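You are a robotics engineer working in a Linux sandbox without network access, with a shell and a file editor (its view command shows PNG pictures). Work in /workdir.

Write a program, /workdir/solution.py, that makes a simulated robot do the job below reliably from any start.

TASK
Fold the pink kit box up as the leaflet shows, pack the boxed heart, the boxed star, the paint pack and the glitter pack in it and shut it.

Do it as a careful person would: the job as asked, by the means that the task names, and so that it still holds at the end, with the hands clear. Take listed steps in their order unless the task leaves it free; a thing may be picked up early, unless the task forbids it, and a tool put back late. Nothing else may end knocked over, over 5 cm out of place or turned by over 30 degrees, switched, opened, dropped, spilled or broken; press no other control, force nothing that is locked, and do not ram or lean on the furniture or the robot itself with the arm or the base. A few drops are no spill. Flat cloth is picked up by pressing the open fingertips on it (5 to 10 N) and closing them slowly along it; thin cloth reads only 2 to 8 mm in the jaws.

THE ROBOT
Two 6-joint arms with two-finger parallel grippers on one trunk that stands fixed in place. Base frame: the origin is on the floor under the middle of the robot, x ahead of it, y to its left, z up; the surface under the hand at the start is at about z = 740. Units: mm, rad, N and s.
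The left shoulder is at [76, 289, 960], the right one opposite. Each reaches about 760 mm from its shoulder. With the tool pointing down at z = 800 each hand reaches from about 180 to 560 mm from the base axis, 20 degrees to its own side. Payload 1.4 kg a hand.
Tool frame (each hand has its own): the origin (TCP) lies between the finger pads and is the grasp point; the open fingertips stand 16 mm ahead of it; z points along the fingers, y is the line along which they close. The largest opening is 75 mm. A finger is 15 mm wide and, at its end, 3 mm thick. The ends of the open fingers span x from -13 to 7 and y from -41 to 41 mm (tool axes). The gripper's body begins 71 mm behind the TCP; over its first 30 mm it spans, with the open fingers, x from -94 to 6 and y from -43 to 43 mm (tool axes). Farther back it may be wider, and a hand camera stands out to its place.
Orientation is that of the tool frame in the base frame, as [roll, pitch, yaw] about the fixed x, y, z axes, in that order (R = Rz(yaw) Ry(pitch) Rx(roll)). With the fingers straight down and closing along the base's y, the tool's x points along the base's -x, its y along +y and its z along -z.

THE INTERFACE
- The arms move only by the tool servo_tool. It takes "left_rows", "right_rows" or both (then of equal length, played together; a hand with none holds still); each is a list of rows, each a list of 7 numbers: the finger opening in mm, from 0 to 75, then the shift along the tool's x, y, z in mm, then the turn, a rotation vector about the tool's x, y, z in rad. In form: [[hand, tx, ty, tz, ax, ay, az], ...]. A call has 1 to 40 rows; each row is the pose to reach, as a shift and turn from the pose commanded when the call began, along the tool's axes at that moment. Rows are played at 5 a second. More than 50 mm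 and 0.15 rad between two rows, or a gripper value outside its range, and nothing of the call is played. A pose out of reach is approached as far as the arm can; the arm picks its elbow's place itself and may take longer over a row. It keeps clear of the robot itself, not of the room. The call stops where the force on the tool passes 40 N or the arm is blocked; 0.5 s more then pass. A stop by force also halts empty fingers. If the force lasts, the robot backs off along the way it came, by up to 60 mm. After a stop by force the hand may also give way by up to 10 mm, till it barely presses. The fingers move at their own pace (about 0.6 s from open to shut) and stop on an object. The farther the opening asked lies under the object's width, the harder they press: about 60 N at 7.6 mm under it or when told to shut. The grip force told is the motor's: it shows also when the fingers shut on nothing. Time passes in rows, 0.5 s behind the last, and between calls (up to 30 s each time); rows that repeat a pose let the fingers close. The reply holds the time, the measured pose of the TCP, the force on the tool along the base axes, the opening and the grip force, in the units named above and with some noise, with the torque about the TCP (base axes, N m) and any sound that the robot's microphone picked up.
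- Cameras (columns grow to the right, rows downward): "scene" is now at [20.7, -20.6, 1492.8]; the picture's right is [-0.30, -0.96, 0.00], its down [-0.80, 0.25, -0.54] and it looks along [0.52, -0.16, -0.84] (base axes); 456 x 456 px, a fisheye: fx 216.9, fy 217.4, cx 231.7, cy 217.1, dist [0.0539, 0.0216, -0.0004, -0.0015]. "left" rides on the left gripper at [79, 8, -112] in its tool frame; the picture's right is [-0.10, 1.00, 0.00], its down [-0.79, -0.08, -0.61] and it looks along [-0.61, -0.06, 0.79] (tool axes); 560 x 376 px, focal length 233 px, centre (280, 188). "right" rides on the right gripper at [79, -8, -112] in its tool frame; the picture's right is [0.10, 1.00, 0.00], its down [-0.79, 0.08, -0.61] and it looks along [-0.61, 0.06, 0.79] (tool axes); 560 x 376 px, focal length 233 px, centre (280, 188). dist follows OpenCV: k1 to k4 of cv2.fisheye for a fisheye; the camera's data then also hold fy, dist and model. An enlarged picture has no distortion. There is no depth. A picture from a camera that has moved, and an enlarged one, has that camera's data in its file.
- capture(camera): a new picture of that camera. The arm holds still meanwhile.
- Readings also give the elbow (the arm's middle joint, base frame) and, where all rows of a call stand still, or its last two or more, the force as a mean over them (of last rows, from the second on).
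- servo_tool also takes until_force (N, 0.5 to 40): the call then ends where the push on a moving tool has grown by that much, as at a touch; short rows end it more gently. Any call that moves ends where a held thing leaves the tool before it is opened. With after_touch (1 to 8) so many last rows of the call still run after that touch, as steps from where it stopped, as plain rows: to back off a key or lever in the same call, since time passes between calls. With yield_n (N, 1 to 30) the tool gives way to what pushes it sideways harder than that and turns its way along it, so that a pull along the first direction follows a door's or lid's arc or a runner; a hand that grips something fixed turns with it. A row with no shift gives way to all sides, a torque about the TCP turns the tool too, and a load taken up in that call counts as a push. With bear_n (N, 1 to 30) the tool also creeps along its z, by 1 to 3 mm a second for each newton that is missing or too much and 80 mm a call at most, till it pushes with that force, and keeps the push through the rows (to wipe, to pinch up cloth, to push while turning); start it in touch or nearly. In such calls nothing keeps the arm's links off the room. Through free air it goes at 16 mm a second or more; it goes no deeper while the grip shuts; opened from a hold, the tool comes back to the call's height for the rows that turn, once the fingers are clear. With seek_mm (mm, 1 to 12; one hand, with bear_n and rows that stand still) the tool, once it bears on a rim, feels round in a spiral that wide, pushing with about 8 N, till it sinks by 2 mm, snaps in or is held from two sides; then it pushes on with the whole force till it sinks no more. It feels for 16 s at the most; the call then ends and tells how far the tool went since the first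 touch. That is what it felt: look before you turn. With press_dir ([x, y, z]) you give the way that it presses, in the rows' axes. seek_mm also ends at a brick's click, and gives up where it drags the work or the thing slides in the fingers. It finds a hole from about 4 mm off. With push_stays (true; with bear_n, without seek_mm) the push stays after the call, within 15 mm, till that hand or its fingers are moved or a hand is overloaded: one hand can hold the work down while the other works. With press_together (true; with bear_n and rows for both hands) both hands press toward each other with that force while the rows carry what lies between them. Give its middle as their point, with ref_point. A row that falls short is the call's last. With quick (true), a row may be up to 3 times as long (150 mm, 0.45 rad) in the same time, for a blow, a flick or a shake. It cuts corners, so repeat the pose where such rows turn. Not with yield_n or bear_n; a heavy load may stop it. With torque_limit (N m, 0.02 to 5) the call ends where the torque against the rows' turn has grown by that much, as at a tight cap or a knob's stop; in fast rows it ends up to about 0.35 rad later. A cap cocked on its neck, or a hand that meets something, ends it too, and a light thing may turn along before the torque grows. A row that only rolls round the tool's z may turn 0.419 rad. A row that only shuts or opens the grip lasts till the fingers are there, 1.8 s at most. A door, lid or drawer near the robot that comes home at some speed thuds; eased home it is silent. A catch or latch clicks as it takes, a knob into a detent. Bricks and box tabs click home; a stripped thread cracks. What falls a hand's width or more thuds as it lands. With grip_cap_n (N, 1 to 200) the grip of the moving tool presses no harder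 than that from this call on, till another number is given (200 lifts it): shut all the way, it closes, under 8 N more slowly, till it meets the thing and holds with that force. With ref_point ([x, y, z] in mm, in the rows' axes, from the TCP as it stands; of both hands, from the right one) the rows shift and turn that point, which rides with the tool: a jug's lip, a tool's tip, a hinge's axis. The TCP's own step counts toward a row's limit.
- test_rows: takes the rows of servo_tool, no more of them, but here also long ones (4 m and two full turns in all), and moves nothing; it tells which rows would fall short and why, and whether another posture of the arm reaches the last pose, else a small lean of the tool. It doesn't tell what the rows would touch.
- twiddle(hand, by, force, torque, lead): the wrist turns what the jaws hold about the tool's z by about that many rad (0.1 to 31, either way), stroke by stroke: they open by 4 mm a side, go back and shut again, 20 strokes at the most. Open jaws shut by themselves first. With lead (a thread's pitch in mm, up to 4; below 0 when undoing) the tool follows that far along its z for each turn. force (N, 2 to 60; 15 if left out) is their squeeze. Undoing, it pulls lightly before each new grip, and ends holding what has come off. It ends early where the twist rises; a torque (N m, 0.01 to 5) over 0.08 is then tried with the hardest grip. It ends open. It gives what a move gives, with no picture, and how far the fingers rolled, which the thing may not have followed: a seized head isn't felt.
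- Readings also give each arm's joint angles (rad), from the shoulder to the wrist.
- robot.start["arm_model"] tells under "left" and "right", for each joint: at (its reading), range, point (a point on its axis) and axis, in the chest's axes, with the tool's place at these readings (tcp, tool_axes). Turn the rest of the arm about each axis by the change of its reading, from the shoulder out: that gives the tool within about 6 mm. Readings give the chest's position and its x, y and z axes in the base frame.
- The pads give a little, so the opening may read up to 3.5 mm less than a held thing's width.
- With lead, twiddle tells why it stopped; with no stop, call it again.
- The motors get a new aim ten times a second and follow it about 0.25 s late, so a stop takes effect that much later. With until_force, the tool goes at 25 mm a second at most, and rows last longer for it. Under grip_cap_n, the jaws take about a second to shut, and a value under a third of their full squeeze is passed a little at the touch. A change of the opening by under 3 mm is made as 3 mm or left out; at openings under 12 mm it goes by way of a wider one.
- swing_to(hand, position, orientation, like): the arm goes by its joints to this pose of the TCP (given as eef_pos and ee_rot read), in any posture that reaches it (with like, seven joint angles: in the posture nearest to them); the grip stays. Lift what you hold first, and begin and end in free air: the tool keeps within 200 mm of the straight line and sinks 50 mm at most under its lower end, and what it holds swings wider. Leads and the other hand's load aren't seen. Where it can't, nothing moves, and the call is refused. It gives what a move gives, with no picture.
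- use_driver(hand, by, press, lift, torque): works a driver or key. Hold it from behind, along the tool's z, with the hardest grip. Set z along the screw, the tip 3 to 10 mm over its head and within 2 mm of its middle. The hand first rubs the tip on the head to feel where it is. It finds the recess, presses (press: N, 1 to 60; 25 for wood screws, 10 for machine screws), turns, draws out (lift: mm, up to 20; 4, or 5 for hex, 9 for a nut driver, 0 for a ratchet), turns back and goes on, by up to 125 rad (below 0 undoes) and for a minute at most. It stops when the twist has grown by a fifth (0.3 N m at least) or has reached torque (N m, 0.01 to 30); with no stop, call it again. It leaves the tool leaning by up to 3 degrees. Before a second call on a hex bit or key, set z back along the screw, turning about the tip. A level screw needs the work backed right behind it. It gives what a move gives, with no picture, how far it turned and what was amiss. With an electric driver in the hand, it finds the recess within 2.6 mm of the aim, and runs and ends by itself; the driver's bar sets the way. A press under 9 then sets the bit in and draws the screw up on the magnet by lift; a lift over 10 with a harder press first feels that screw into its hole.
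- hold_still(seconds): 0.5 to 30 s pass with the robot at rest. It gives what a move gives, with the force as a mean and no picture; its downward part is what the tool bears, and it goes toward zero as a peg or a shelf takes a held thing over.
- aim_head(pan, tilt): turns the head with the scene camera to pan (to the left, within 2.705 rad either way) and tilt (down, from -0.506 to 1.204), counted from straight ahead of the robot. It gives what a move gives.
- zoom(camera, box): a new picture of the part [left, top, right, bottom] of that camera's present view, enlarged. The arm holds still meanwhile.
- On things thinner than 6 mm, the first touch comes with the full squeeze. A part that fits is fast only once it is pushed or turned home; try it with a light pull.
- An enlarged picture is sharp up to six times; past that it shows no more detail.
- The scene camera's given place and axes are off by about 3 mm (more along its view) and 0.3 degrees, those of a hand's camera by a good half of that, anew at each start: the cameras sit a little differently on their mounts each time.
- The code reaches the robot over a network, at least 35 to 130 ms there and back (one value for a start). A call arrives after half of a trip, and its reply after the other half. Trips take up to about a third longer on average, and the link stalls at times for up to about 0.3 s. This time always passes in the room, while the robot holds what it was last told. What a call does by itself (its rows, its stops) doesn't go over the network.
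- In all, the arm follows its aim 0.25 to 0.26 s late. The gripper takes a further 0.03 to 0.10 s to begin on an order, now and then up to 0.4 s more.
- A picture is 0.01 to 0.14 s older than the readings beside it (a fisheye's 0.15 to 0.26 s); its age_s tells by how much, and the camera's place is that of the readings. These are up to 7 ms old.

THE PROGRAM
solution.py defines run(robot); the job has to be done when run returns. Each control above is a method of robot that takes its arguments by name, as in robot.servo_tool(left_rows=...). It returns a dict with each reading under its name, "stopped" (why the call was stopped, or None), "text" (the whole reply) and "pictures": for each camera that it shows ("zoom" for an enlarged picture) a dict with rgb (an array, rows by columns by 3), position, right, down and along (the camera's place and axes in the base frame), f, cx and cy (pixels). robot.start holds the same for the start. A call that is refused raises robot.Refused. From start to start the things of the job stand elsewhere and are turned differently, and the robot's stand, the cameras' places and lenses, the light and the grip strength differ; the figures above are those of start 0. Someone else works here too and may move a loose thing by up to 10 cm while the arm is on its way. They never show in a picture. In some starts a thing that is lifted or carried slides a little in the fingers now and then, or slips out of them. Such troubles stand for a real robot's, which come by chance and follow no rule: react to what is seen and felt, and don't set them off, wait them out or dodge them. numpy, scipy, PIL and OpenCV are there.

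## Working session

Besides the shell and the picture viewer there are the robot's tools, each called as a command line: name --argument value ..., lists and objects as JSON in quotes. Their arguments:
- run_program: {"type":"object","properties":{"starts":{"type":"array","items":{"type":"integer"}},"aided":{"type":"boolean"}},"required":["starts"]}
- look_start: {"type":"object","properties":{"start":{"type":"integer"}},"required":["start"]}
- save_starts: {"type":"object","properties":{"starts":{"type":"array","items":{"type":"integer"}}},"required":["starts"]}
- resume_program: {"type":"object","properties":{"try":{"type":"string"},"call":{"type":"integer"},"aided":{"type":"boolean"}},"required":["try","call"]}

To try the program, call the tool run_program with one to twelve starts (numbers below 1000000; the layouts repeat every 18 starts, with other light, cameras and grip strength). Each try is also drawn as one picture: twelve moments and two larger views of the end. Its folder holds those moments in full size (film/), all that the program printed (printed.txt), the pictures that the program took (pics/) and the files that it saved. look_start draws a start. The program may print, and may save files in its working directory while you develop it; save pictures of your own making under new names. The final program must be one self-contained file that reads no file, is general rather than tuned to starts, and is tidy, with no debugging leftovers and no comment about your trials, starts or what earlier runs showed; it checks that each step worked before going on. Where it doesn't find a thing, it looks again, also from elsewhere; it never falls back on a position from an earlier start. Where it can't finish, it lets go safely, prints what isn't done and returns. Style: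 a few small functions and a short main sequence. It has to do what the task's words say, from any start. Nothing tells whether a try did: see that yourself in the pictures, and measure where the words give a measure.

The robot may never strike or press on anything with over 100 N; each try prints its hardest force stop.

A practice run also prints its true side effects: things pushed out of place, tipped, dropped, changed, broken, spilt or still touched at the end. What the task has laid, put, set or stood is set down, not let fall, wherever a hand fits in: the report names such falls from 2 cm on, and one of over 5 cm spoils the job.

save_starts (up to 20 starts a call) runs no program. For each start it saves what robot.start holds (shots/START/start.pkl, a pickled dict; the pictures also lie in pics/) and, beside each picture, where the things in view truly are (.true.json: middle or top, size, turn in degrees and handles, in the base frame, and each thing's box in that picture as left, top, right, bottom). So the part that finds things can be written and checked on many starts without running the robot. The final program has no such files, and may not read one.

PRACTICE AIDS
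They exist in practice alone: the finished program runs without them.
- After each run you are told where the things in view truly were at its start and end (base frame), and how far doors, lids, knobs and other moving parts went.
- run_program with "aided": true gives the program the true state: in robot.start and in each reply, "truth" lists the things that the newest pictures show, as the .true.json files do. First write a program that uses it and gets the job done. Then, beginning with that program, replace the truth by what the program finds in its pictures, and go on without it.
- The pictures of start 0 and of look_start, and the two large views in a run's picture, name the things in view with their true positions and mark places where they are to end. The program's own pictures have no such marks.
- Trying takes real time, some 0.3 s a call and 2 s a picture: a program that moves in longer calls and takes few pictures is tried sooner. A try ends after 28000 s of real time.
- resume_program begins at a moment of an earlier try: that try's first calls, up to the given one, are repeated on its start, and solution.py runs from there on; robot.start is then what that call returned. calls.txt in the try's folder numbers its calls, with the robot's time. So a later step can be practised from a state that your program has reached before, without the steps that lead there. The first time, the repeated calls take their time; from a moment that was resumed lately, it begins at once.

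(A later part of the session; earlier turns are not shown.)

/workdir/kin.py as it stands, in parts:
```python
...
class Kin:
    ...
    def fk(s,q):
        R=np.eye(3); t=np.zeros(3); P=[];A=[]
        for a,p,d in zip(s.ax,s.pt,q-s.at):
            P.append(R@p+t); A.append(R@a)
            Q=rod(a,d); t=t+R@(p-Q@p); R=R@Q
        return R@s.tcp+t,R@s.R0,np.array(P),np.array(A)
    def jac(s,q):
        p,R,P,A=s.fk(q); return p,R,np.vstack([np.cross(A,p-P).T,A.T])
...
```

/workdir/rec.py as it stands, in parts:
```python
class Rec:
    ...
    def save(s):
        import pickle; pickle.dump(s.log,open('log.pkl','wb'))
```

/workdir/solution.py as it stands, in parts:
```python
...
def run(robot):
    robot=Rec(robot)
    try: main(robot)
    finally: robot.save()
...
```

run_program --starts '[8,12]' --aided true

```text
start 8: the program ran to its end; ended at 152 s after 106 calls; force stops 0; side effects: none; picture: runs/004_start8/film.png
truly, at the start (base frame, mm): pink kit box middle [373.0, 9.0, 741.0], turned -87.0 degrees; boxed heart middle [361.0, 209.0, 748.0], turned 75.0 degrees; pink kit box inside top [375.0, 9.0, 743.0], turned -87.0 degrees; boxed star middle [572.0, 210.0, 748.0], turned -112.0 degrees; paint pack middle [297.0, -260.0, 748.0], turned 64.0 degrees; glitter pack middle [399.0, -236.0, 748.0], turned -81.0 degrees; pink kit box right front ear middle [292.0, -105.0, 741.0], turned to -0.0 degrees (shut 90.0, open 0.0); pink kit box right side middle [379.0, -100.0, 741.0], turned to 0.0 degrees (shut 90.0, open 0.0); pink kit box front wall middle [289.0, 4.0, 741.0], turned to -0.0 degrees (shut 90.0, open 0.0); pink kit box wall top middle [263.0, 3.0, 741.0], turned to -0.0 degrees (shut 90.0, open 0.0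); pink kit box inner wall middle [238.0, 2.0, 741.0], turned to 0.0 degrees (shut 90.0, open 0.0); pink kit box right back ear middle [463.0, -96.0, 741.0], turned to 0.0 degrees (shut 90.0, open 0.0); pink kit box back wall middle [458.0, 13.0, 741.0], turned to -0.0 degrees (shut 90.0, open 0.0); pink kit box right lid wing middle [544.0, -81.0, 741.0], turned to 0.0 degrees (shut 90.0, open 0.0); pink kit box left front ear middle [281.0, 113.0, 741.0], turned to -0.0 degrees (shut 90.0, open 0.0); pink kit box left side middle [368.0, 118.0, 741.0], turned to 0.0 degrees (shut 90.0, open 0.0)
truly, at the end (base frame, mm): pink kit box middle [373.0, 9.0, 741.0], turned -87.0 degrees; boxed heart middle [361.0, 209.0, 748.0], turned 75.0 degrees; pink kit box inside top [375.0, 9.0, 743.0], turned -87.0 degrees; boxed star middle [572.0, 210.0, 748.0], turned -112.0 degrees; paint pack middle [297.0, -260.0, 748.0], turned 64.0 degrees; glitter pack middle [399.0, -236.0, 748.0], turned -81.0 degrees; pink kit box front wall middle [289.0, 4.0, 741.0], turned to -0.0 degrees (shut 90.0, open 0.0); pink kit box wall top middle [263.0, 3.0, 741.0], turned to -0.0 degrees (shut 90.0, open 0.0); pink kit box inner wall middle [238.0, 2.0, 741.0], turned to 0.0 degrees (shut 90.0, open 0.0); pink kit box left front ear middle [281.0, 113.0, 741.0], turned to -0.0 degrees (shut 90.0, open 0.0); pink kit box left side middle [368.0, 118.0, 741.0], turned to 0.0 degrees (shut 90.0, open 0.0); pink kit box right front ear middle [292.0, -105.0, 741.0], turned to -0.0 degrees (shut 90.0, open 0.0); pink kit box right side middle [379.0, -100.0, 741.0], turned to 0.0 degrees (shut 90.0, open 0.0); pink kit box back wall middle [458.0, 13.0, 741.0], turned to -0.0 degrees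 (shut 90.0, open 0.0); pink kit box left back ear middle [451.0, 122.0, 741.0], turned to 0.0 degrees (shut 90.0, open 0.0); pink kit box right back ear middle [463.0, -96.0, 741.0], turned to 0.0 degrees (shut 90.0, open 0.0)
truly, parts that move: pink kit box right front ear turns from 90 (shut) to 0 (open) degrees: -0 at the start, -0 to -0 on the way, -0 at the end; pink kit box right side turns from 90 (shut) to 0 (open) degrees: 0 at the start, 0 to 0 on the way, 0 at the end; pink kit box front wall turns from 90 (shut) to 0 (open) degrees: -0 at the start, -0 to -0 on the way, -0 at the end; pink kit box wall top turns from 90 (shut) to 0 (open) degrees: -0 at the start, -0 to -0 on the way, -0 at the end; pink kit box inner wall turns from 90 (shut) to 0 (open) degrees: 0 at the start, 0 to 0 on the way, 0 at the end; pink kit box right back ear turns from 90 (shut) to 0 (open) degrees: 0 at the start, 0 to 0 on the way, 0 at the end; pink kit box back wall turns from 90 (shut) to 0 (open) degrees: -0 at the start, -0 to -0 on the way, -0 at the end; pink kit box right lid wing turns from 90 (shut) to 0 (open) degrees: 0 at the start, 0 to 0 on the way, 0 at the end

start 12: the program ran to its end; ended at 156 s after 106 calls; force stops 0; side effects: none; picture: runs/004_start12/film.png
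truly, at the start (base frame, mm): pink kit box middle [466.0, 39.0, 741.0], turned -89.0 degrees; boxed heart middle [454.0, 389.0, 748.0], turned 141.0 degrees; pink kit box inside top [468.0, 39.0, 743.0], turned -89.0 degrees; boxed star middle [502.0, 263.0, 748.0], turned 70.0 degrees; paint pack middle [328.0, -167.0, 748.0], turned -64.0 degrees; glitter pack middle [511.0, -140.0, 748.0], turned -8.0 degrees; pink kit box left front ear middle [378.0, 147.0, 741.0], turned to -0.0 degrees (shut 90.0, open 0.0); pink kit box inner wall middle [331.0, 37.0, 741.0], turned to 0.0 degrees (shut 90.0, open 0.0); pink kit box right front ear middle [381.0, -71.0, 741.0], turned to -0.0 degrees (shut 90.0, open 0.0); pink kit box wall top middle [356.0, 37.0, 741.0], turned to -0.0 degrees (shut 90.0, open 0.0); pink kit box left side middle [465.0, 148.0, 741.0], turned to 0.0 degrees (shut 90.0, open 0.0); pink kit box front wall middle [382.0, 38.0, 741.0], turned to -0.0 degrees (shut 90.0, open 0.0); pink kit box right side middle [468.0, -70.0, 741.0], turned to 0.0 degrees (shut 90.0, open 0.0); pink kit box left back ear middle [548.0, 149.0, 741.0], turned to 0.0 degrees (shut 90.0, open 0.0); pink kit box back wall middle [551.0, 40.0, 741.0], turned to -0.0 degrees (shut 90.0, open 0.0); pink kit box right back ear middle [551.0, -69.0, 741.0], turned to 0.0 degrees (shut 90.0, open 0.0)
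truly, at the end (base frame, mm): pink kit box middle [466.0, 39.0, 741.0], turned -89.0 degrees; boxed heart middle [454.0, 389.0, 748.0], turned 141.0 degrees; pink kit box inside top [468.0, 39.0, 743.0], turned -89.0 degrees; boxed star middle [502.0, 263.0, 748.0], turned 70.0 degrees; paint pack middle [328.0, -167.0, 748.0], turned -64.0 degrees; glitter pack middle [511.0, -140.0, 748.0], turned -8.0 degrees; pink kit box inner wall middle [331.0, 37.0, 741.0], turned to 0.0 degrees (shut 90.0, open 0.0); pink kit box wall top middle [356.0, 37.0, 741.0], turned to -0.0 degrees (shut 90.0, open 0.0); pink kit box front wall middle [382.0, 38.0, 741.0], turned to -0.0 degrees (shut 90.0, open 0.0); pink kit box left front ear middle [378.0, 147.0, 741.0], turned to -0.0 degrees (shut 90.0, open 0.0); pink kit box right front ear middle [381.0, -71.0, 741.0], turned to -0.0 degrees (shut 90.0, open 0.0); pink kit box left side middle [465.0, 148.0, 741.0], turned to 0.0 degrees (shut 90.0, open 0.0); pink kit box right side middle [468.0, -70.0, 741.0], turned to 0.0 degrees (shut 90.0, open 0.0); pink kit box left back ear middle [548.0, 149.0, 741.0], turned to 0.0 degrees (shut 90.0, open 0.0); pink kit box back wall middle [551.0, 40.0, 741.0], turned to -0.0 degrees (shut 90.0, open 0.0); pink kit box right back ear middle [551.0, -69.0, 741.0], turned to 0.0 degrees (shut 90.0, open 0.0)
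truly, parts that move: pink kit box left front ear turns from 90 (shut) to 0 (open) degrees: -0 at the start, -0 to -0 on the way, -0 at the end; pink kit box inner wall turns from 90 (shut) to 0 (open) degrees: 0 at the start, 0 to 0 on the way, 0 at the end; pink kit box right front ear turns from 90 (shut) to 0 (open) degrees: -0 at the start, -0 to -0 on the way, -0 at the end; pink kit box wall top turns from 90 (shut) to 0 (open) degrees: -0 at the start, -0 to -0 on the way, -0 at the end; pink kit box left side turns from 90 (shut) to 0 (open) degrees: 0 at the start, 0 to 0 on the way, 0 at the end; pink kit box front wall turns from 90 (shut) to 0 (open) degrees: -0 at the start, -0 to -0 on the way, -0 at the end; pink kit box right side turns from 90 (shut) to 0 (open) degrees: 0 at the start, 0 to 0 on the way, 0 at the end; pink kit box left back ear turns from 90 (shut) to 0 (open) degrees: 0 at the start, 0 to 0 on the way, 0 at the end
short 53 [-16. 145.  42.] time_s: 83.8
left_eef_pos: [377.0, 162.8, 883.8]
left_ee_rot: [-2.576, -0.679, -1.555]
left_force: [0.8, 2.0, 0.1]
left_ft_torque: [0.01, 0.0, -0.03]
left_opening: 0.0
left_grip_force: 42.1
left_joint
```

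```bash
cd /workdir; python3 -c "
import pickle,numpy as np
log=pickle.load(open('runs/004_start12/log.pkl','rb'))
for i in (51,52,53):
  n,k,r=log[i]; print(i,n,r['time_s'],[len(v) for v in k.values()],[l for l in r['text'].split('\n') if not l.startswith(('left_','right_','chest','head','time'))])
print(np.round(log[52][1]['left_rows'],2) if 'left_rows' in log[52][1] else None)
print(log[52][2]['left_joint angles'])
from PIL import Image
W=Image.new('RGB',(4*456,456))
for i,(n,k,r) in enumerate([x for x in log if x[0]=='zoom'][1:]): W.paste(Image.fromarray((255*(r['pictures']['zoom']['rgb']/255)**0.6).astype('uint8')),(456*i,0))
W.save('v/a.png')
"
```

```text
Traceback (most recent call last):
  File "<string>", line 5, in <module>
    n,k,r=log[i]; print(i,n,r['time_s'],[len(v) for v in k.values()],[l for l in r['text'].split('\n') if not l.startswith(('left_','right_','chest','head','time'))])
                            ~^^^^^^^^^^
KeyError: 'time_s'
```

View /workdir/v/a.png

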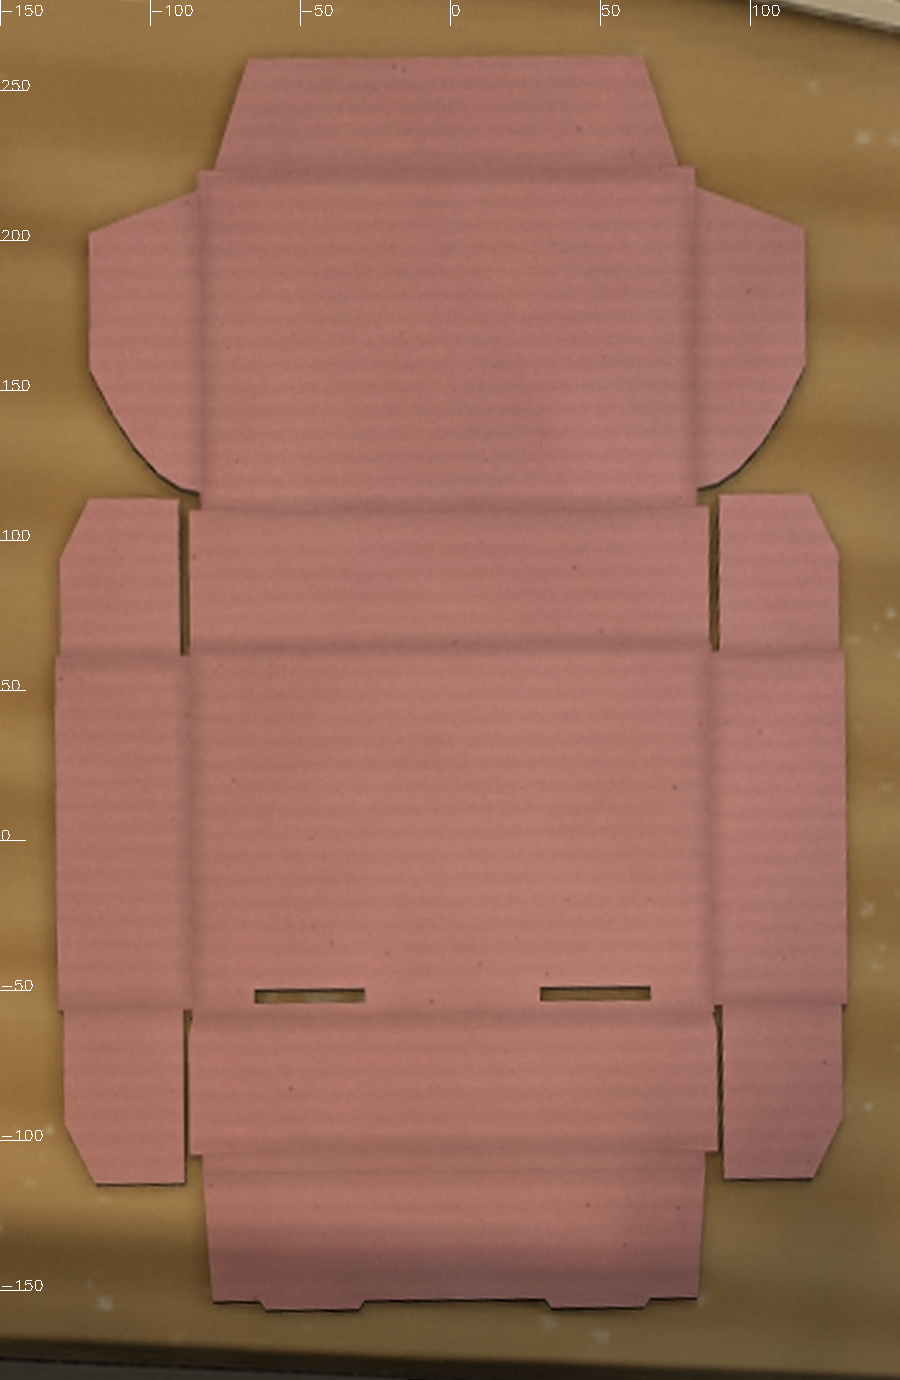

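```bash
cd /workdir; python3 -c "
import pickle,numpy as np
log=pickle.load(open('runs/004_start12/log.pkl','rb'))
for i in (50,51,52,53):
  n,k,r=log[i]; print(i,n,r.get('time_s'),list(r)[:4],[len(v) for v in k.values()],[l for l in r['text'].split('\n') if not l.startswith(('left_','right_','chest','head','time'))])
print(log[52][2]['left_joint angles'])
from PIL import Image
W=Image.new('RGB',(4*456,456))
for i,(n,k,r) in enumerate([x for x in log if x[0]=='zoom'][1:]): W.paste(Image.fromarray((255*(r['pictures']['zoom']['rgb']/255)**0.6).astype('uint8')),(456*i,0))
W.save('v/b.png')
"
```

```text
50 servo_tool 81.8 ['stopped', 'text', 'time_s', 'left_eef_pos'] [11] ["left joints allow a turn about the tool's z of: [3.491, -0.698]"]
51 capture None ['stopped', 'text', 'taken', 'truth'] [4] ['taken']
52 servo_tool 83.8 ['stopped', 'text', 'time_s', 'left_eef_pos'] [24] ['left hand out of reach, approached as far as the arm can: row 5 (row 5: joint 6 at its end (1 is at the shoulder); short by 7.0 mm and 0.122 rad)', "left joints allow a turn about the tool's z of: [4.189, 0.0]"]
53 capture None ['stopped', 'text', 'taken', 'truth'] [4] ['taken']
[0.072, 0.028, 0.0, 2.716, -0.325, 1.068, 2.054]
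```

View /workdir/v/b.png

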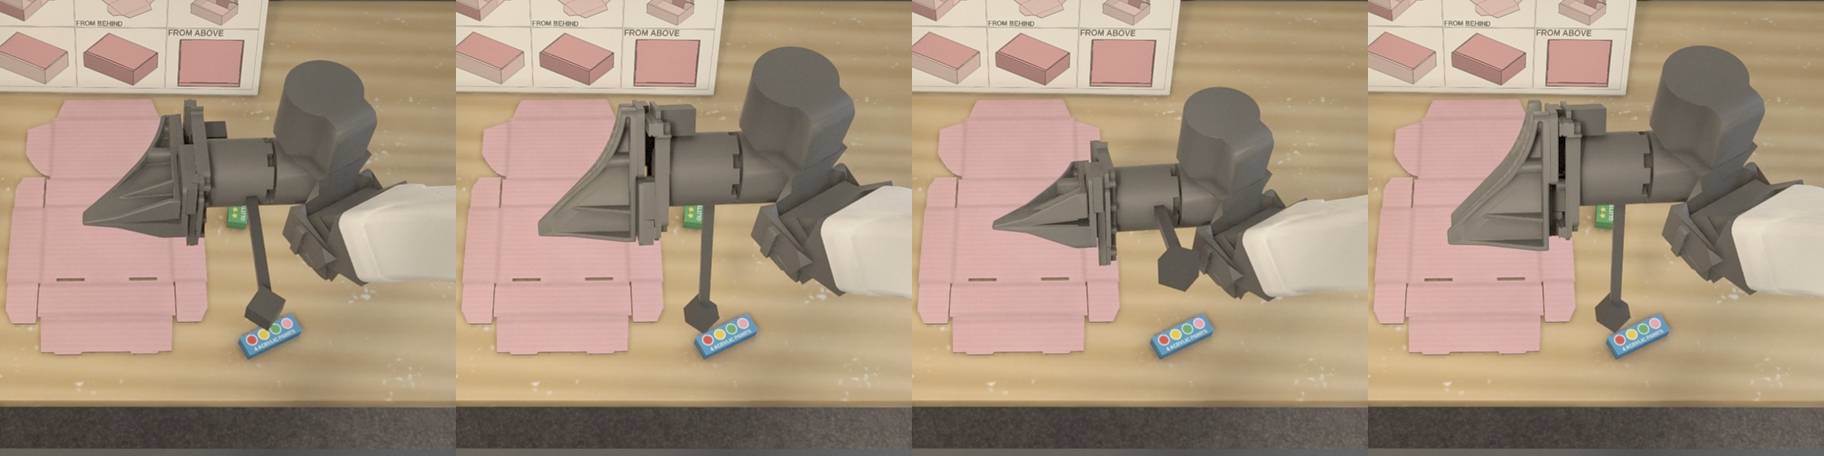

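```bash
cd /workdir; cat > cal0.py <<'E'
import numpy as np, cv2, pickle,sys
from scipy.spatial.transform import Rotation as Rot
from scipy.ndimage import map_coordinates
from kin import *
HALF=[(0,257.5),(65,257.5),(77.5,221),(82.5,221),(83,214),(118.5,200.5),(118.5,154),(104.5,128.5),(96,119.5),(89,115.5),None,(90,111.5),(119,111.5),(129.5,91.5),(129.5,59),(131.5,58.5),(131.5,-58.5),(129.5,-59),(129.5,-97),(119,-116),(90,-116),None,(83.2,-116),(81,-156),(65.5,-156),(63,-159.3),(33,-159.3),(30,-156),(0,-156)]
def outline(step=6):
    P=[];N=[]
    for a,b in zip(HALF,HALF[1:]):
        if a is None or b is None: continue
        a,b=np.array(a),np.array(b); l=np.linalg.norm(b-a); n=int(l//step)
        for k in range(n):
            p=a+(b-a)*(k+.5)/n; d=(b-a)/l
            for s in(1,-1): P.append([s*p[0],p[1],0]); N.append([-s*d[1],d[0],0])
    return np.array(P),np.array(N)
def pink(rgb):
    l=np.log(cv2.GaussianBlur(rgb.astype(np.float32),(0,0),0.8)+8); return l[...,0]+l[...,2]-2*l[...,1]
def align(pic,Pw,Nw,free=6):
    m=pink(pic['rgb']); lum=cv2.GaussianBlur(pic['rgb'].max(2).astype(np.float32),(0,0),1)
    C=np.array(pic['position'],float); R=Rot.from_matrix(np.array([pic['right'],pic['down'],pic['along']]).T).as_matrix()
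    def pr(X,C,R):
        c=(X-C)@R; z=np.maximum(c[:,2],1); return np.c_[pic['cx']+pic['f']*c[:,0]/z,pic['cy']+pic['f']*c[:,1]/z]-0.5
    H,W=m.shape; C0,R0=C.copy(),R.copy()
    for rng in (35,30,25,18,12,8,5,4,3,3):
        u=pr(Pw,C,R); t=pr(Pw+np.c_[-Nw[:,1],Nw[:,0],0*Nw[:,0]],C,R)-u; n=np.c_[t[:,1],-t[:,0]]; n/=np.linalg.norm(n,axis=1)[:,None]+1e-9
        n*=np.sign(np.sum(n*(pr(Pw+Nw,C,R)-u),1))[:,None]
        s=np.arange(-rng-2,rng+2.01,.5); q=u[:,None]+s[None,:,None]*n[:,None]
        v=map_coordinates(m,[q[...,1],q[...,0]],order=1,cval=np.nan); 
        g=v[:,:-8]-v[:,8:]; ss=s[4:-4]
        ok=(v[:,:-8]>0.15)&(v[:,8:]<-0.1)
        g=np.nan_to_num(np.where(ok,g,0)); 
        g2=np.nan_to_num(v[:,2:-6]-v[:,6:-2])*(g>0)
        k=np.argmax(g2*(1-0.3*np.abs(ss)/rng),1); good=g[np.arange(len(k)),k]>0.35
        w=np.maximum(g2-0.5*g2[np.arange(len(k)),k][:,None],0)*(np.abs(ss-ss[k][:,None])<=2); d=(w*ss).sum(1)/(w.sum(1)+1e-9)
        if good.sum()<15: return None
        Jm=[]
        for i in range(6):
            e=np.zeros(6); e[i]=1
            Jm.append(np.sum((pr(Pw,C+e[:3],Rot.from_rotvec(e[3:]*1e-3).as_matrix()@R)-u)*n,1))
        Jm=np.array(Jm).T[good]; d=d[good]; x=np.zeros(6); cur=np.r_[C-C0,1e3*Rot.from_matrix(R@R0.T).as_rotvec()]
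        Pr=np.diag([1/10**2]*3+[1/60**2]*3)
        for _ in range(10):
            w=1/(1+((d-Jm@x)/(rng/5))**2)/(rng/5)**2; A=Jm.T@(Jm*w[:,None])+Pr; x=np.linalg.solve(A,Jm.T@(w*d)-Pr@cur)
        C=C+x[:3]; R=Rot.from_rotvec(x[3:]*1e-3).as_matrix()@R
    return C,R,C0,R0,good.sum(),np.median(np.abs(d-Jm@x)),np.sqrt(np.diag(np.linalg.inv(A))),pr(Pw,C,R)
def boxpose(truth):
    b=[t for t in truth if t['name']=='pink kit box'][0]; return np.array(b['centre'][:2]),np.radians(b['yaw'])
if __name__=='__main__':
  data=[]
  for run,dy in(('004_start8',0.1),('004_start12',0)):
    log=pickle.load(open(f'runs/{run}/log.pkl','rb')); c,yaw=boxpose(log[0][2]['truth'])
    P,N=outline(); Q=Rot.from_euler('z',yaw+np.radians(dy)).as_matrix(); Pw=P@Q.T+[*c,742.5]; Nw=N@Q.T
    for n,k,r in log:
        if 'time_s' in r: last=r
        if n=='capture':
            s=k['camera']; o=align(r['pictures'][s],Pw,Nw)
            if o is None: print('fail'); continue
            C,R,C0,R0,ng,res,sd,u=o
            p=np.array(last[s+'_eef_pos']); Rt=Rot.from_euler('xyz',last[s+'_ee_rot']).as_matrix()
            dR=R@R0.T; pt=C+dR@(p-C0); q=np.array(last[s+'_joint angles'])[J]
            print(run[4:],s[0],q.round(1),'dp',(pt-p).round(1),'dR(tool)',np.degrees(Rt.T@Rot.from_matrix(dR).as_rotvec()).round(1),ng,res.round(2),sd[:3].max().round(1))
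            data.append(dict(run=run,side=s,q=q,p=p,R=Rt,pt=pt,Rt=dR@Rt,sd=sd,res=res,ng=ng,start={k:v for k,v in log[0][2].items() if k!='pictures'}))
  pickle.dump(data,open('cal.pkl','wb'))
E
python3 cal0.py | head -46
```

```text
start8 r [ 0.3  0.6  1.6  0.9  0.9 -0.2] dp [-0.4 -4.4  1.8] dR(tool) [-0.   0.7  6.5] 113 0.16 0.8
start8 r [0.6 0.5 1.9 0.7 1.6 1.9] dp [ 6.4 -8.2 -2. ] dR(tool) [ 0.9 -0.1  6.1] 89 0.2 1.1
start8 r [0.5 0.9 1.3 1.1 1.2 1.1] dp [ 5.4 -3.3 -1.9] dR(tool) [ 0.4 -0.1  6.2] 110 0.21 0.9
start8 r [0.6 0.8 1.4 1.1 1.5 1.8] dp [ 7.6 -6.8 -3.2] dR(tool) [ 0.6 -0.1  5.9] 78 0.21 1.0
start8 r [0.8 0.6 1.8 0.4 1.7 1. ] dp [ 4.8 -7.4 -4.6] dR(tool) [1.1 0.7 5.9] 91 0.16 0.7
start8 r [ 0.6  0.7  1.3  1.2  1.2 -0.4] dp [-0.9 -5.6 -0.3] dR(tool) [0.1 0.6 6.1] 136 0.18 0.5
start8 r [0.5 0.7 1.4 1.1 1.4 1.7] dp [ 7.8 -6.7 -2.4] dR(tool) [ 0.9 -0.2  6.4] 113 0.2 0.8
start8 r [0.8 0.2 2.3 0.2 1.7 1.5] dp [ 4.8 -7.8 -3.5] dR(tool) [ 1.  -0.3  5.9] 118 0.16 0.6
start8 r [0.7 0.8 1.3 1.1 1.6 0.8] dp [ 2.2 -4.1 -2.6] dR(tool) [0.6 0.5 6. ] 96 0.18 1.0
start8 r [ 1.1  0.6  1.8  0.3  2.  -0.8] dp [  1.2 -14.2  -8. ] dR(tool) [-0.9  1.1  5.2] 77 0.19 1.3
start8 r [0.7 0.8 1.  1.1 1.4 0.3] dp [-0.4 -5.1 -2.3] dR(tool) [0.5 0.9 5.8] 102 0.18 1.1
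start8 r [ 1.   1.   0.9  1.2  1.9 -0.5] dp [  0.9 -12.   -5.5] dR(tool) [-0.8  1.1  5.6] 117 0.24 0.6
start8 r [0.6 0.4 1.9 0.5 1.5 0.7] dp [ 0.9 -4.8 -3.2] dR(tool) [0.5 0.6 5.8] 98 0.18 0.8
start8 r [ 0.8  0.7  1.4  1.   1.5 -0.6] dp [-1.4 -9.4 -2.5] dR(tool) [-0.4  1.1  6.3] 125 0.23 0.4
start8 r [0.6 0.8 1.2 1.  1.6 0.9] dp [ 1.9 -3.9 -2.8] dR(tool) [0.7 0.7 5.7] 95 0.23 1.0
start8 r [ 0.6  0.9  1.1  1.2  1.1 -0.2] dp [ 0.7 -6.4 -0.4] dR(tool) [0.1 0.5 6.3] 102 0.19 0.4
start8 r [0.7 0.8 1.2 1.2 1.4 0.4] dp [ 2.1 -5.5 -2.3] dR(tool) [0.5 0.7 6.2] 111 0.18 0.9
start8 r [ 1.2  1.   1.   1.2  2.2 -0.2] dp [  2.1 -12.4  -6.4] dR(tool) [-0.4  1.3  5.3] 111 0.19 0.8
start8 r [0.5 1.2 0.8 1.3 1.2 0.6] dp [ 4.  -3.6 -1.8] dR(tool) [0.6 0.5 5.9] 94 0.25 1.0
start8 r [0.3 1.1 0.9 1.4 0.9 0.4] dp [ 3.5 -1.9  1.1] dR(tool) [0.  0.2 6.4] 98 0.17 1.7
start8 r [1.2 0.3 1.8 1.  2.1 1.9] dp [ 6.1 -7.9 -5.1] dR(tool) [ 0.9 -0.6  5.4] 139 0.19 0.8
start8 r [0.7 0.6 1.5 0.8 1.7 1.2] dp [ 3.4 -6.2 -3.9] dR(tool) [0.8 0.2 5.7] 98 0.2 1.1
start8 l [0.1 0.1 2.4 0.1 0.9 0.7] dp [  1.5   1.  -12.3] dR(tool) [-2.6 -0.   1.6] 87 0.17 1.3
start8 l [0.6 0.7 1.3 1.1 1.5 0.5] dp [ 4.5  8.1 -4.2] dR(tool) [-3.   0.8  2.5] 87 0.22 0.9
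start8 l [0.4 0.7 1.6 0.8 1.  0.9] dp [-1.9  4.1 -8. ] dR(tool) [-3.2 -0.7  1.7] 80 0.21 1.5
start8 l [0.7 0.6 1.5 1.1 1.5 1.3] dp [ 2.1  9.5 -5.5] dR(tool) [-2.2 -1.8  2.4] 113 0.2 1.1
start8 l [0.4 0.7 1.4 0.9 1.1 1.6] dp [-1.9  2.2 -8.1] dR(tool) [-2.2 -2.4  1.7] 116 0.21 0.8
start8 l [ 0.7  0.4  1.8  0.6  1.5 -0.3] dp [ 5.9  7.6 -4.7] dR(tool) [-1.6  3.3  2.6] 118 0.24 0.5
start8 l [ 0.6  0.1  2.2  0.5  1.3 -0.9] dp [ 4.8  3.3 -5.4] dR(tool) [0.5 3.6 2.3] 100 0.24 1.0
start8 l [ 0.3  0.6  1.9  0.5  0.7 -0. ] dp [ 0.5  0.8 -8.2] dR(tool) [-2.5  2.2  1.3] 66 0.18 1.2
start8 l [ 0.5  0.7  1.4  1.2  1.2 -1.2] dp [ 4.4  2.3 -3.3] dR(tool) [0.7 3.4 1.7] 82 0.11 0.6
start8 l [ 0.8  0.9  0.9  1.3  1.6 -0.3] dp [ 8.5  8.2 -2.9] dR(tool) [-1.2  3.2  2.9] 110 0.22 0.9
start8 l [0.8 0.9 1.1 1.1 1.7 0.2] dp [ 5.7  7.7 -1.9] dR(tool) [-2.7  1.7  3.3] 87 0.18 0.8
start8 l [ 0.9  0.8  1.   1.3  1.6 -0.7] dp [ 6.9  6.1 -3.6] dR(tool) [-0.7  3.6  2.3] 106 0.16 1.1
start8 l [0.7 0.8 1.3 1.  1.5 0. ] dp [ 4.1  7.2 -4.6] dR(tool) [-2.5  2.7  3.1] 96 0.26 0.7
start8 l [ 0.5  1.   0.9  1.3  1.1 -0.2] dp [ 3.3  4.2 -5.8] dR(tool) [-2.2  2.8  2. ] 97 0.25 0.6
start8 l [1.  0.2 2.1 0.3 2.  1.5] dp [ 7.  11.3 -9.2] dR(tool) [-2.1 -1.7  3.9] 136 0.21 0.6
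start8 l [ 0.7  0.4  1.6  1.1  1.5 -0.4] dp [ 5.3  3.8 -1.9] dR(tool) [-1.6  3.3  2.9] 154 0.23 0.6
start8 l [ 0.6  0.5  1.8  0.6  1.  -1.1] dp [ 6.2  2.5 -6. ] dR(tool) [1.2 4.  1.8] 63 0.16 2.0
start8 l [ 0.4  0.2  2.5 -0.2  1.2  0.4] dp [  5.    3.6 -11. ] dR(tool) [-2.6  1.6  2.3] 86 0.19 1.1
start8 l [0.7 1.  0.9 1.2 1.5 0.7] dp [ 4.4  9.2 -5.2] dR(tool) [-3.2  0.   2.7] 94 0.19 1.0
start8 l [ 0.4  0.5  2.1 -0.1  1.1  0.5] dp [  3.9   4.  -11.7] dR(tool) [-2.7  1.5  2.1] 78 0.17 0.8
start8 l [ 0.8  0.8  1.1  1.2  1.6 -0.7] dp [ 6.4  6.8 -2.7] dR(tool) [-0.7  3.4  2.2] 88 0.23 1.2
start8 l [0.1 0.8 1.7 0.9 0.8 1.3] dp [-1.8 -3.3 -5.7] dR(tool) [-2.4 -1.8  1.5] 105 0.26 0.7
start12 r [0.9 0.5 1.8 0.4 1.9 1.6] dp [ 2.6 -7.8 -3.2] dR(tool) [1.8 0.8 5.4] 99 0.16 0.6
start12 r [0.5 0.4 2.  0.1 1.3 0.8] dp [-2.  -5.8  2. ] dR(tool) [0.2 1.8 6.3] 106 0.16 0.7Exception ignored on flushing sys.stdout:
BrokenPipeError: [Errno 32] Broken pipe
```

```bash
cd /workdir; python3 cal0.py >/dev/null; cat > cal1.py <<'E'
import numpy as np,pickle
from kin import *
np.set_printoptions(precision=2,suppress=True,linewidth=160)
data=pickle.load(open('cal.pkl','rb'))
def sk(v): return np.array([[0,-v[2],v[1]],[v[2],0,-v[0]],[-v[1],v[0],0]])
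for run in ('004_start8','004_start12'):
  for side in('right','left'):
    D=[d for d in data if d['run']==run and d['side']==side and d['sd'][:3].max()<1.6]; K=Kin(D[0]['start'],side)
    print(run,side,len(D),'fk err',np.max([np.linalg.norm(K.fk(d['q'])[0]-d['p']) for d in D]))
    for model in ('j','j+t','j+t+b','j+t+b+g'):
        A=[];y=[]
        for d in D:
            p,R,P,Ax=K.fk(d['q']); Jm=K.jac(d['q'])[2]
            cols=[Jm/57.3]
            if 't' in model: cols.append(np.vstack([R,np.zeros((3,3))])); 
            if 'b' in model: cols.append(np.vstack([np.eye(3),np.zeros((3,3))]))
            if 'g' in model:
                cm=[(P[1]+P[2])/2,(P[2]+P[3])/2,P[4],p+R@[-44,0,-90]]; ms=[1.3,1.0,.7,.8]; first=[1,2,3,5]
                tau=np.array([sum(m*9.8e-3*Ax[j]@np.cross(c-P[j],[0,0,-1]) for c,m,f in zip(cm,ms,first) if f>=j) for j in range(6)])
                cols.append((Jm*tau/57.3)[:,1:5])
            A.append(np.hstack(cols)); y.append(np.r_[d['pt']-d['p'],Rot.from_matrix(d['Rt']@d['R'].T).as_rotvec()])
        A=np.array(A); y=np.array(y); w=np.array([1,1,1,200,200,200])
        Aw=(A*w[:,None]).reshape(-1,A.shape[2]); x=np.linalg.solve(Aw.T@Aw+0.02*np.eye(A.shape[2]),Aw.T@(y*w).ravel())
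        r=y-A@x; print('  ',model,x,'rms',r[:,:3].std(0),np.degrees(r[:,3:].std(0)))
E
python3 cal1.py
```

```text
004_start8 right 21 fk err 1.1912497651037453
   j [-1.17  0.13  0.61  0.24 -0.06  4.84] rms [1.23 1.83 1.07] [0.24 0.23 0.18]
   j+t [-1.3   0.05  0.75  0.15 -0.06  4.68  0.69  1.46  0.03] rms [1.11 1.55 0.91] [0.27 0.24 0.18]
   j+t+b [-0.42 -0.42  1.24  0.14 -0.01  5.5   0.92  0.93 -0.37  6.12 -3.63 -1.68] rms [0.93 0.95 0.93] [0.17 0.22 0.17]
   j+t+b+g [-0.4  -1.58  0.23  0.5  -0.    5.54  0.76  0.85  0.81  6.42 -3.43 -4.19  0.07  0.16  0.67  0.5 ] rms [0.86 0.78 0.78] [0.17 0.16 0.17]
004_start8 left 21 fk err 0.8864056861930216
   j [ 0.18  1.88 -2.14  2.43  2.38 -2.7 ] rms [2.1  2.76 2.09] [0.28 0.24 0.35]
   j+t [ 0.18  1.3  -2.07  2.89  2.34 -2.65 -1.06  1.26  4.  ] rms [2.37 2.06 1.73] [0.28 0.24 0.34]
   j+t+b [ 0.55 -0.08  0.7   1.66  2.39 -2.36 -0.68  0.68  2.23  9.5  -2.82  0.39] rms [0.97 1.11 1.  ] [0.26 0.24 0.32]
   j+t+b+g [ 0.55 -0.78 -0.26  1.74  2.42 -2.33 -0.77  1.08  2.36  9.39 -3.2  -1.05  0.05  0.17  0.48 -0.03] rms [0.92 1.09 0.88] [0.25 0.21 0.32]
004_start12 right 22 fk err 0.9406161543042595
   j [-1.5   0.03  0.16  1.64 -1.79  4.75] rms [2.56 2.18 2.48] [0.33 0.33 0.2 ]
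   j+t [-1.73  0.35  0.03  1.49 -1.78  4.44  2.33  2.85 -2.08] rms [1.38 1.73 1.41] [0.39 0.39 0.22]
   j+t+b [-0.36  0.21  0.74  0.83 -1.35  5.59  2.89  2.61 -1.25  7.88 -8.08  2.71] rms [0.92 1.12 1.62] [0.14 0.16 0.2 ]
   j+t+b+g [-0.34 -0.44 -0.47  0.61 -1.35  5.63  2.52  2.1  -0.91  8.02 -7.7   1.4   0.04  0.23  0.53  0.28] rms [0.85 1.   1.63] [0.14 0.1  0.2 ]
004_start12 left 20 fk err 1.1488924518420054
   j [ 0.18 -1.09  1.22 -1.07  0.27  0.47] rms [1.14 1.06 2.16] [0.25 0.2  0.16]
   j+t [ 0.06 -0.74  1.21 -1.39  0.31  0.33  2.12 -0.75 -2.56] rms [0.58 1.13 1.48] [0.25 0.18 0.17]
   j+t+b [-0.13  0.09  0.79 -1.8   0.31  0.16  1.62 -1.04 -0.22 -3.63 -0.02  6.32] rms [0.72 0.96 0.63] [0.25 0.16 0.17]
   j+t+b+g [-0.02 -1.33  0.31 -1.79  0.26  0.28  1.21 -0.62  0.35 -2.27  0.06  3.91  0.08  0.13  0.68  0.66] rms [0.47 0.85 0.53] [0.2  0.19 0.18]
```

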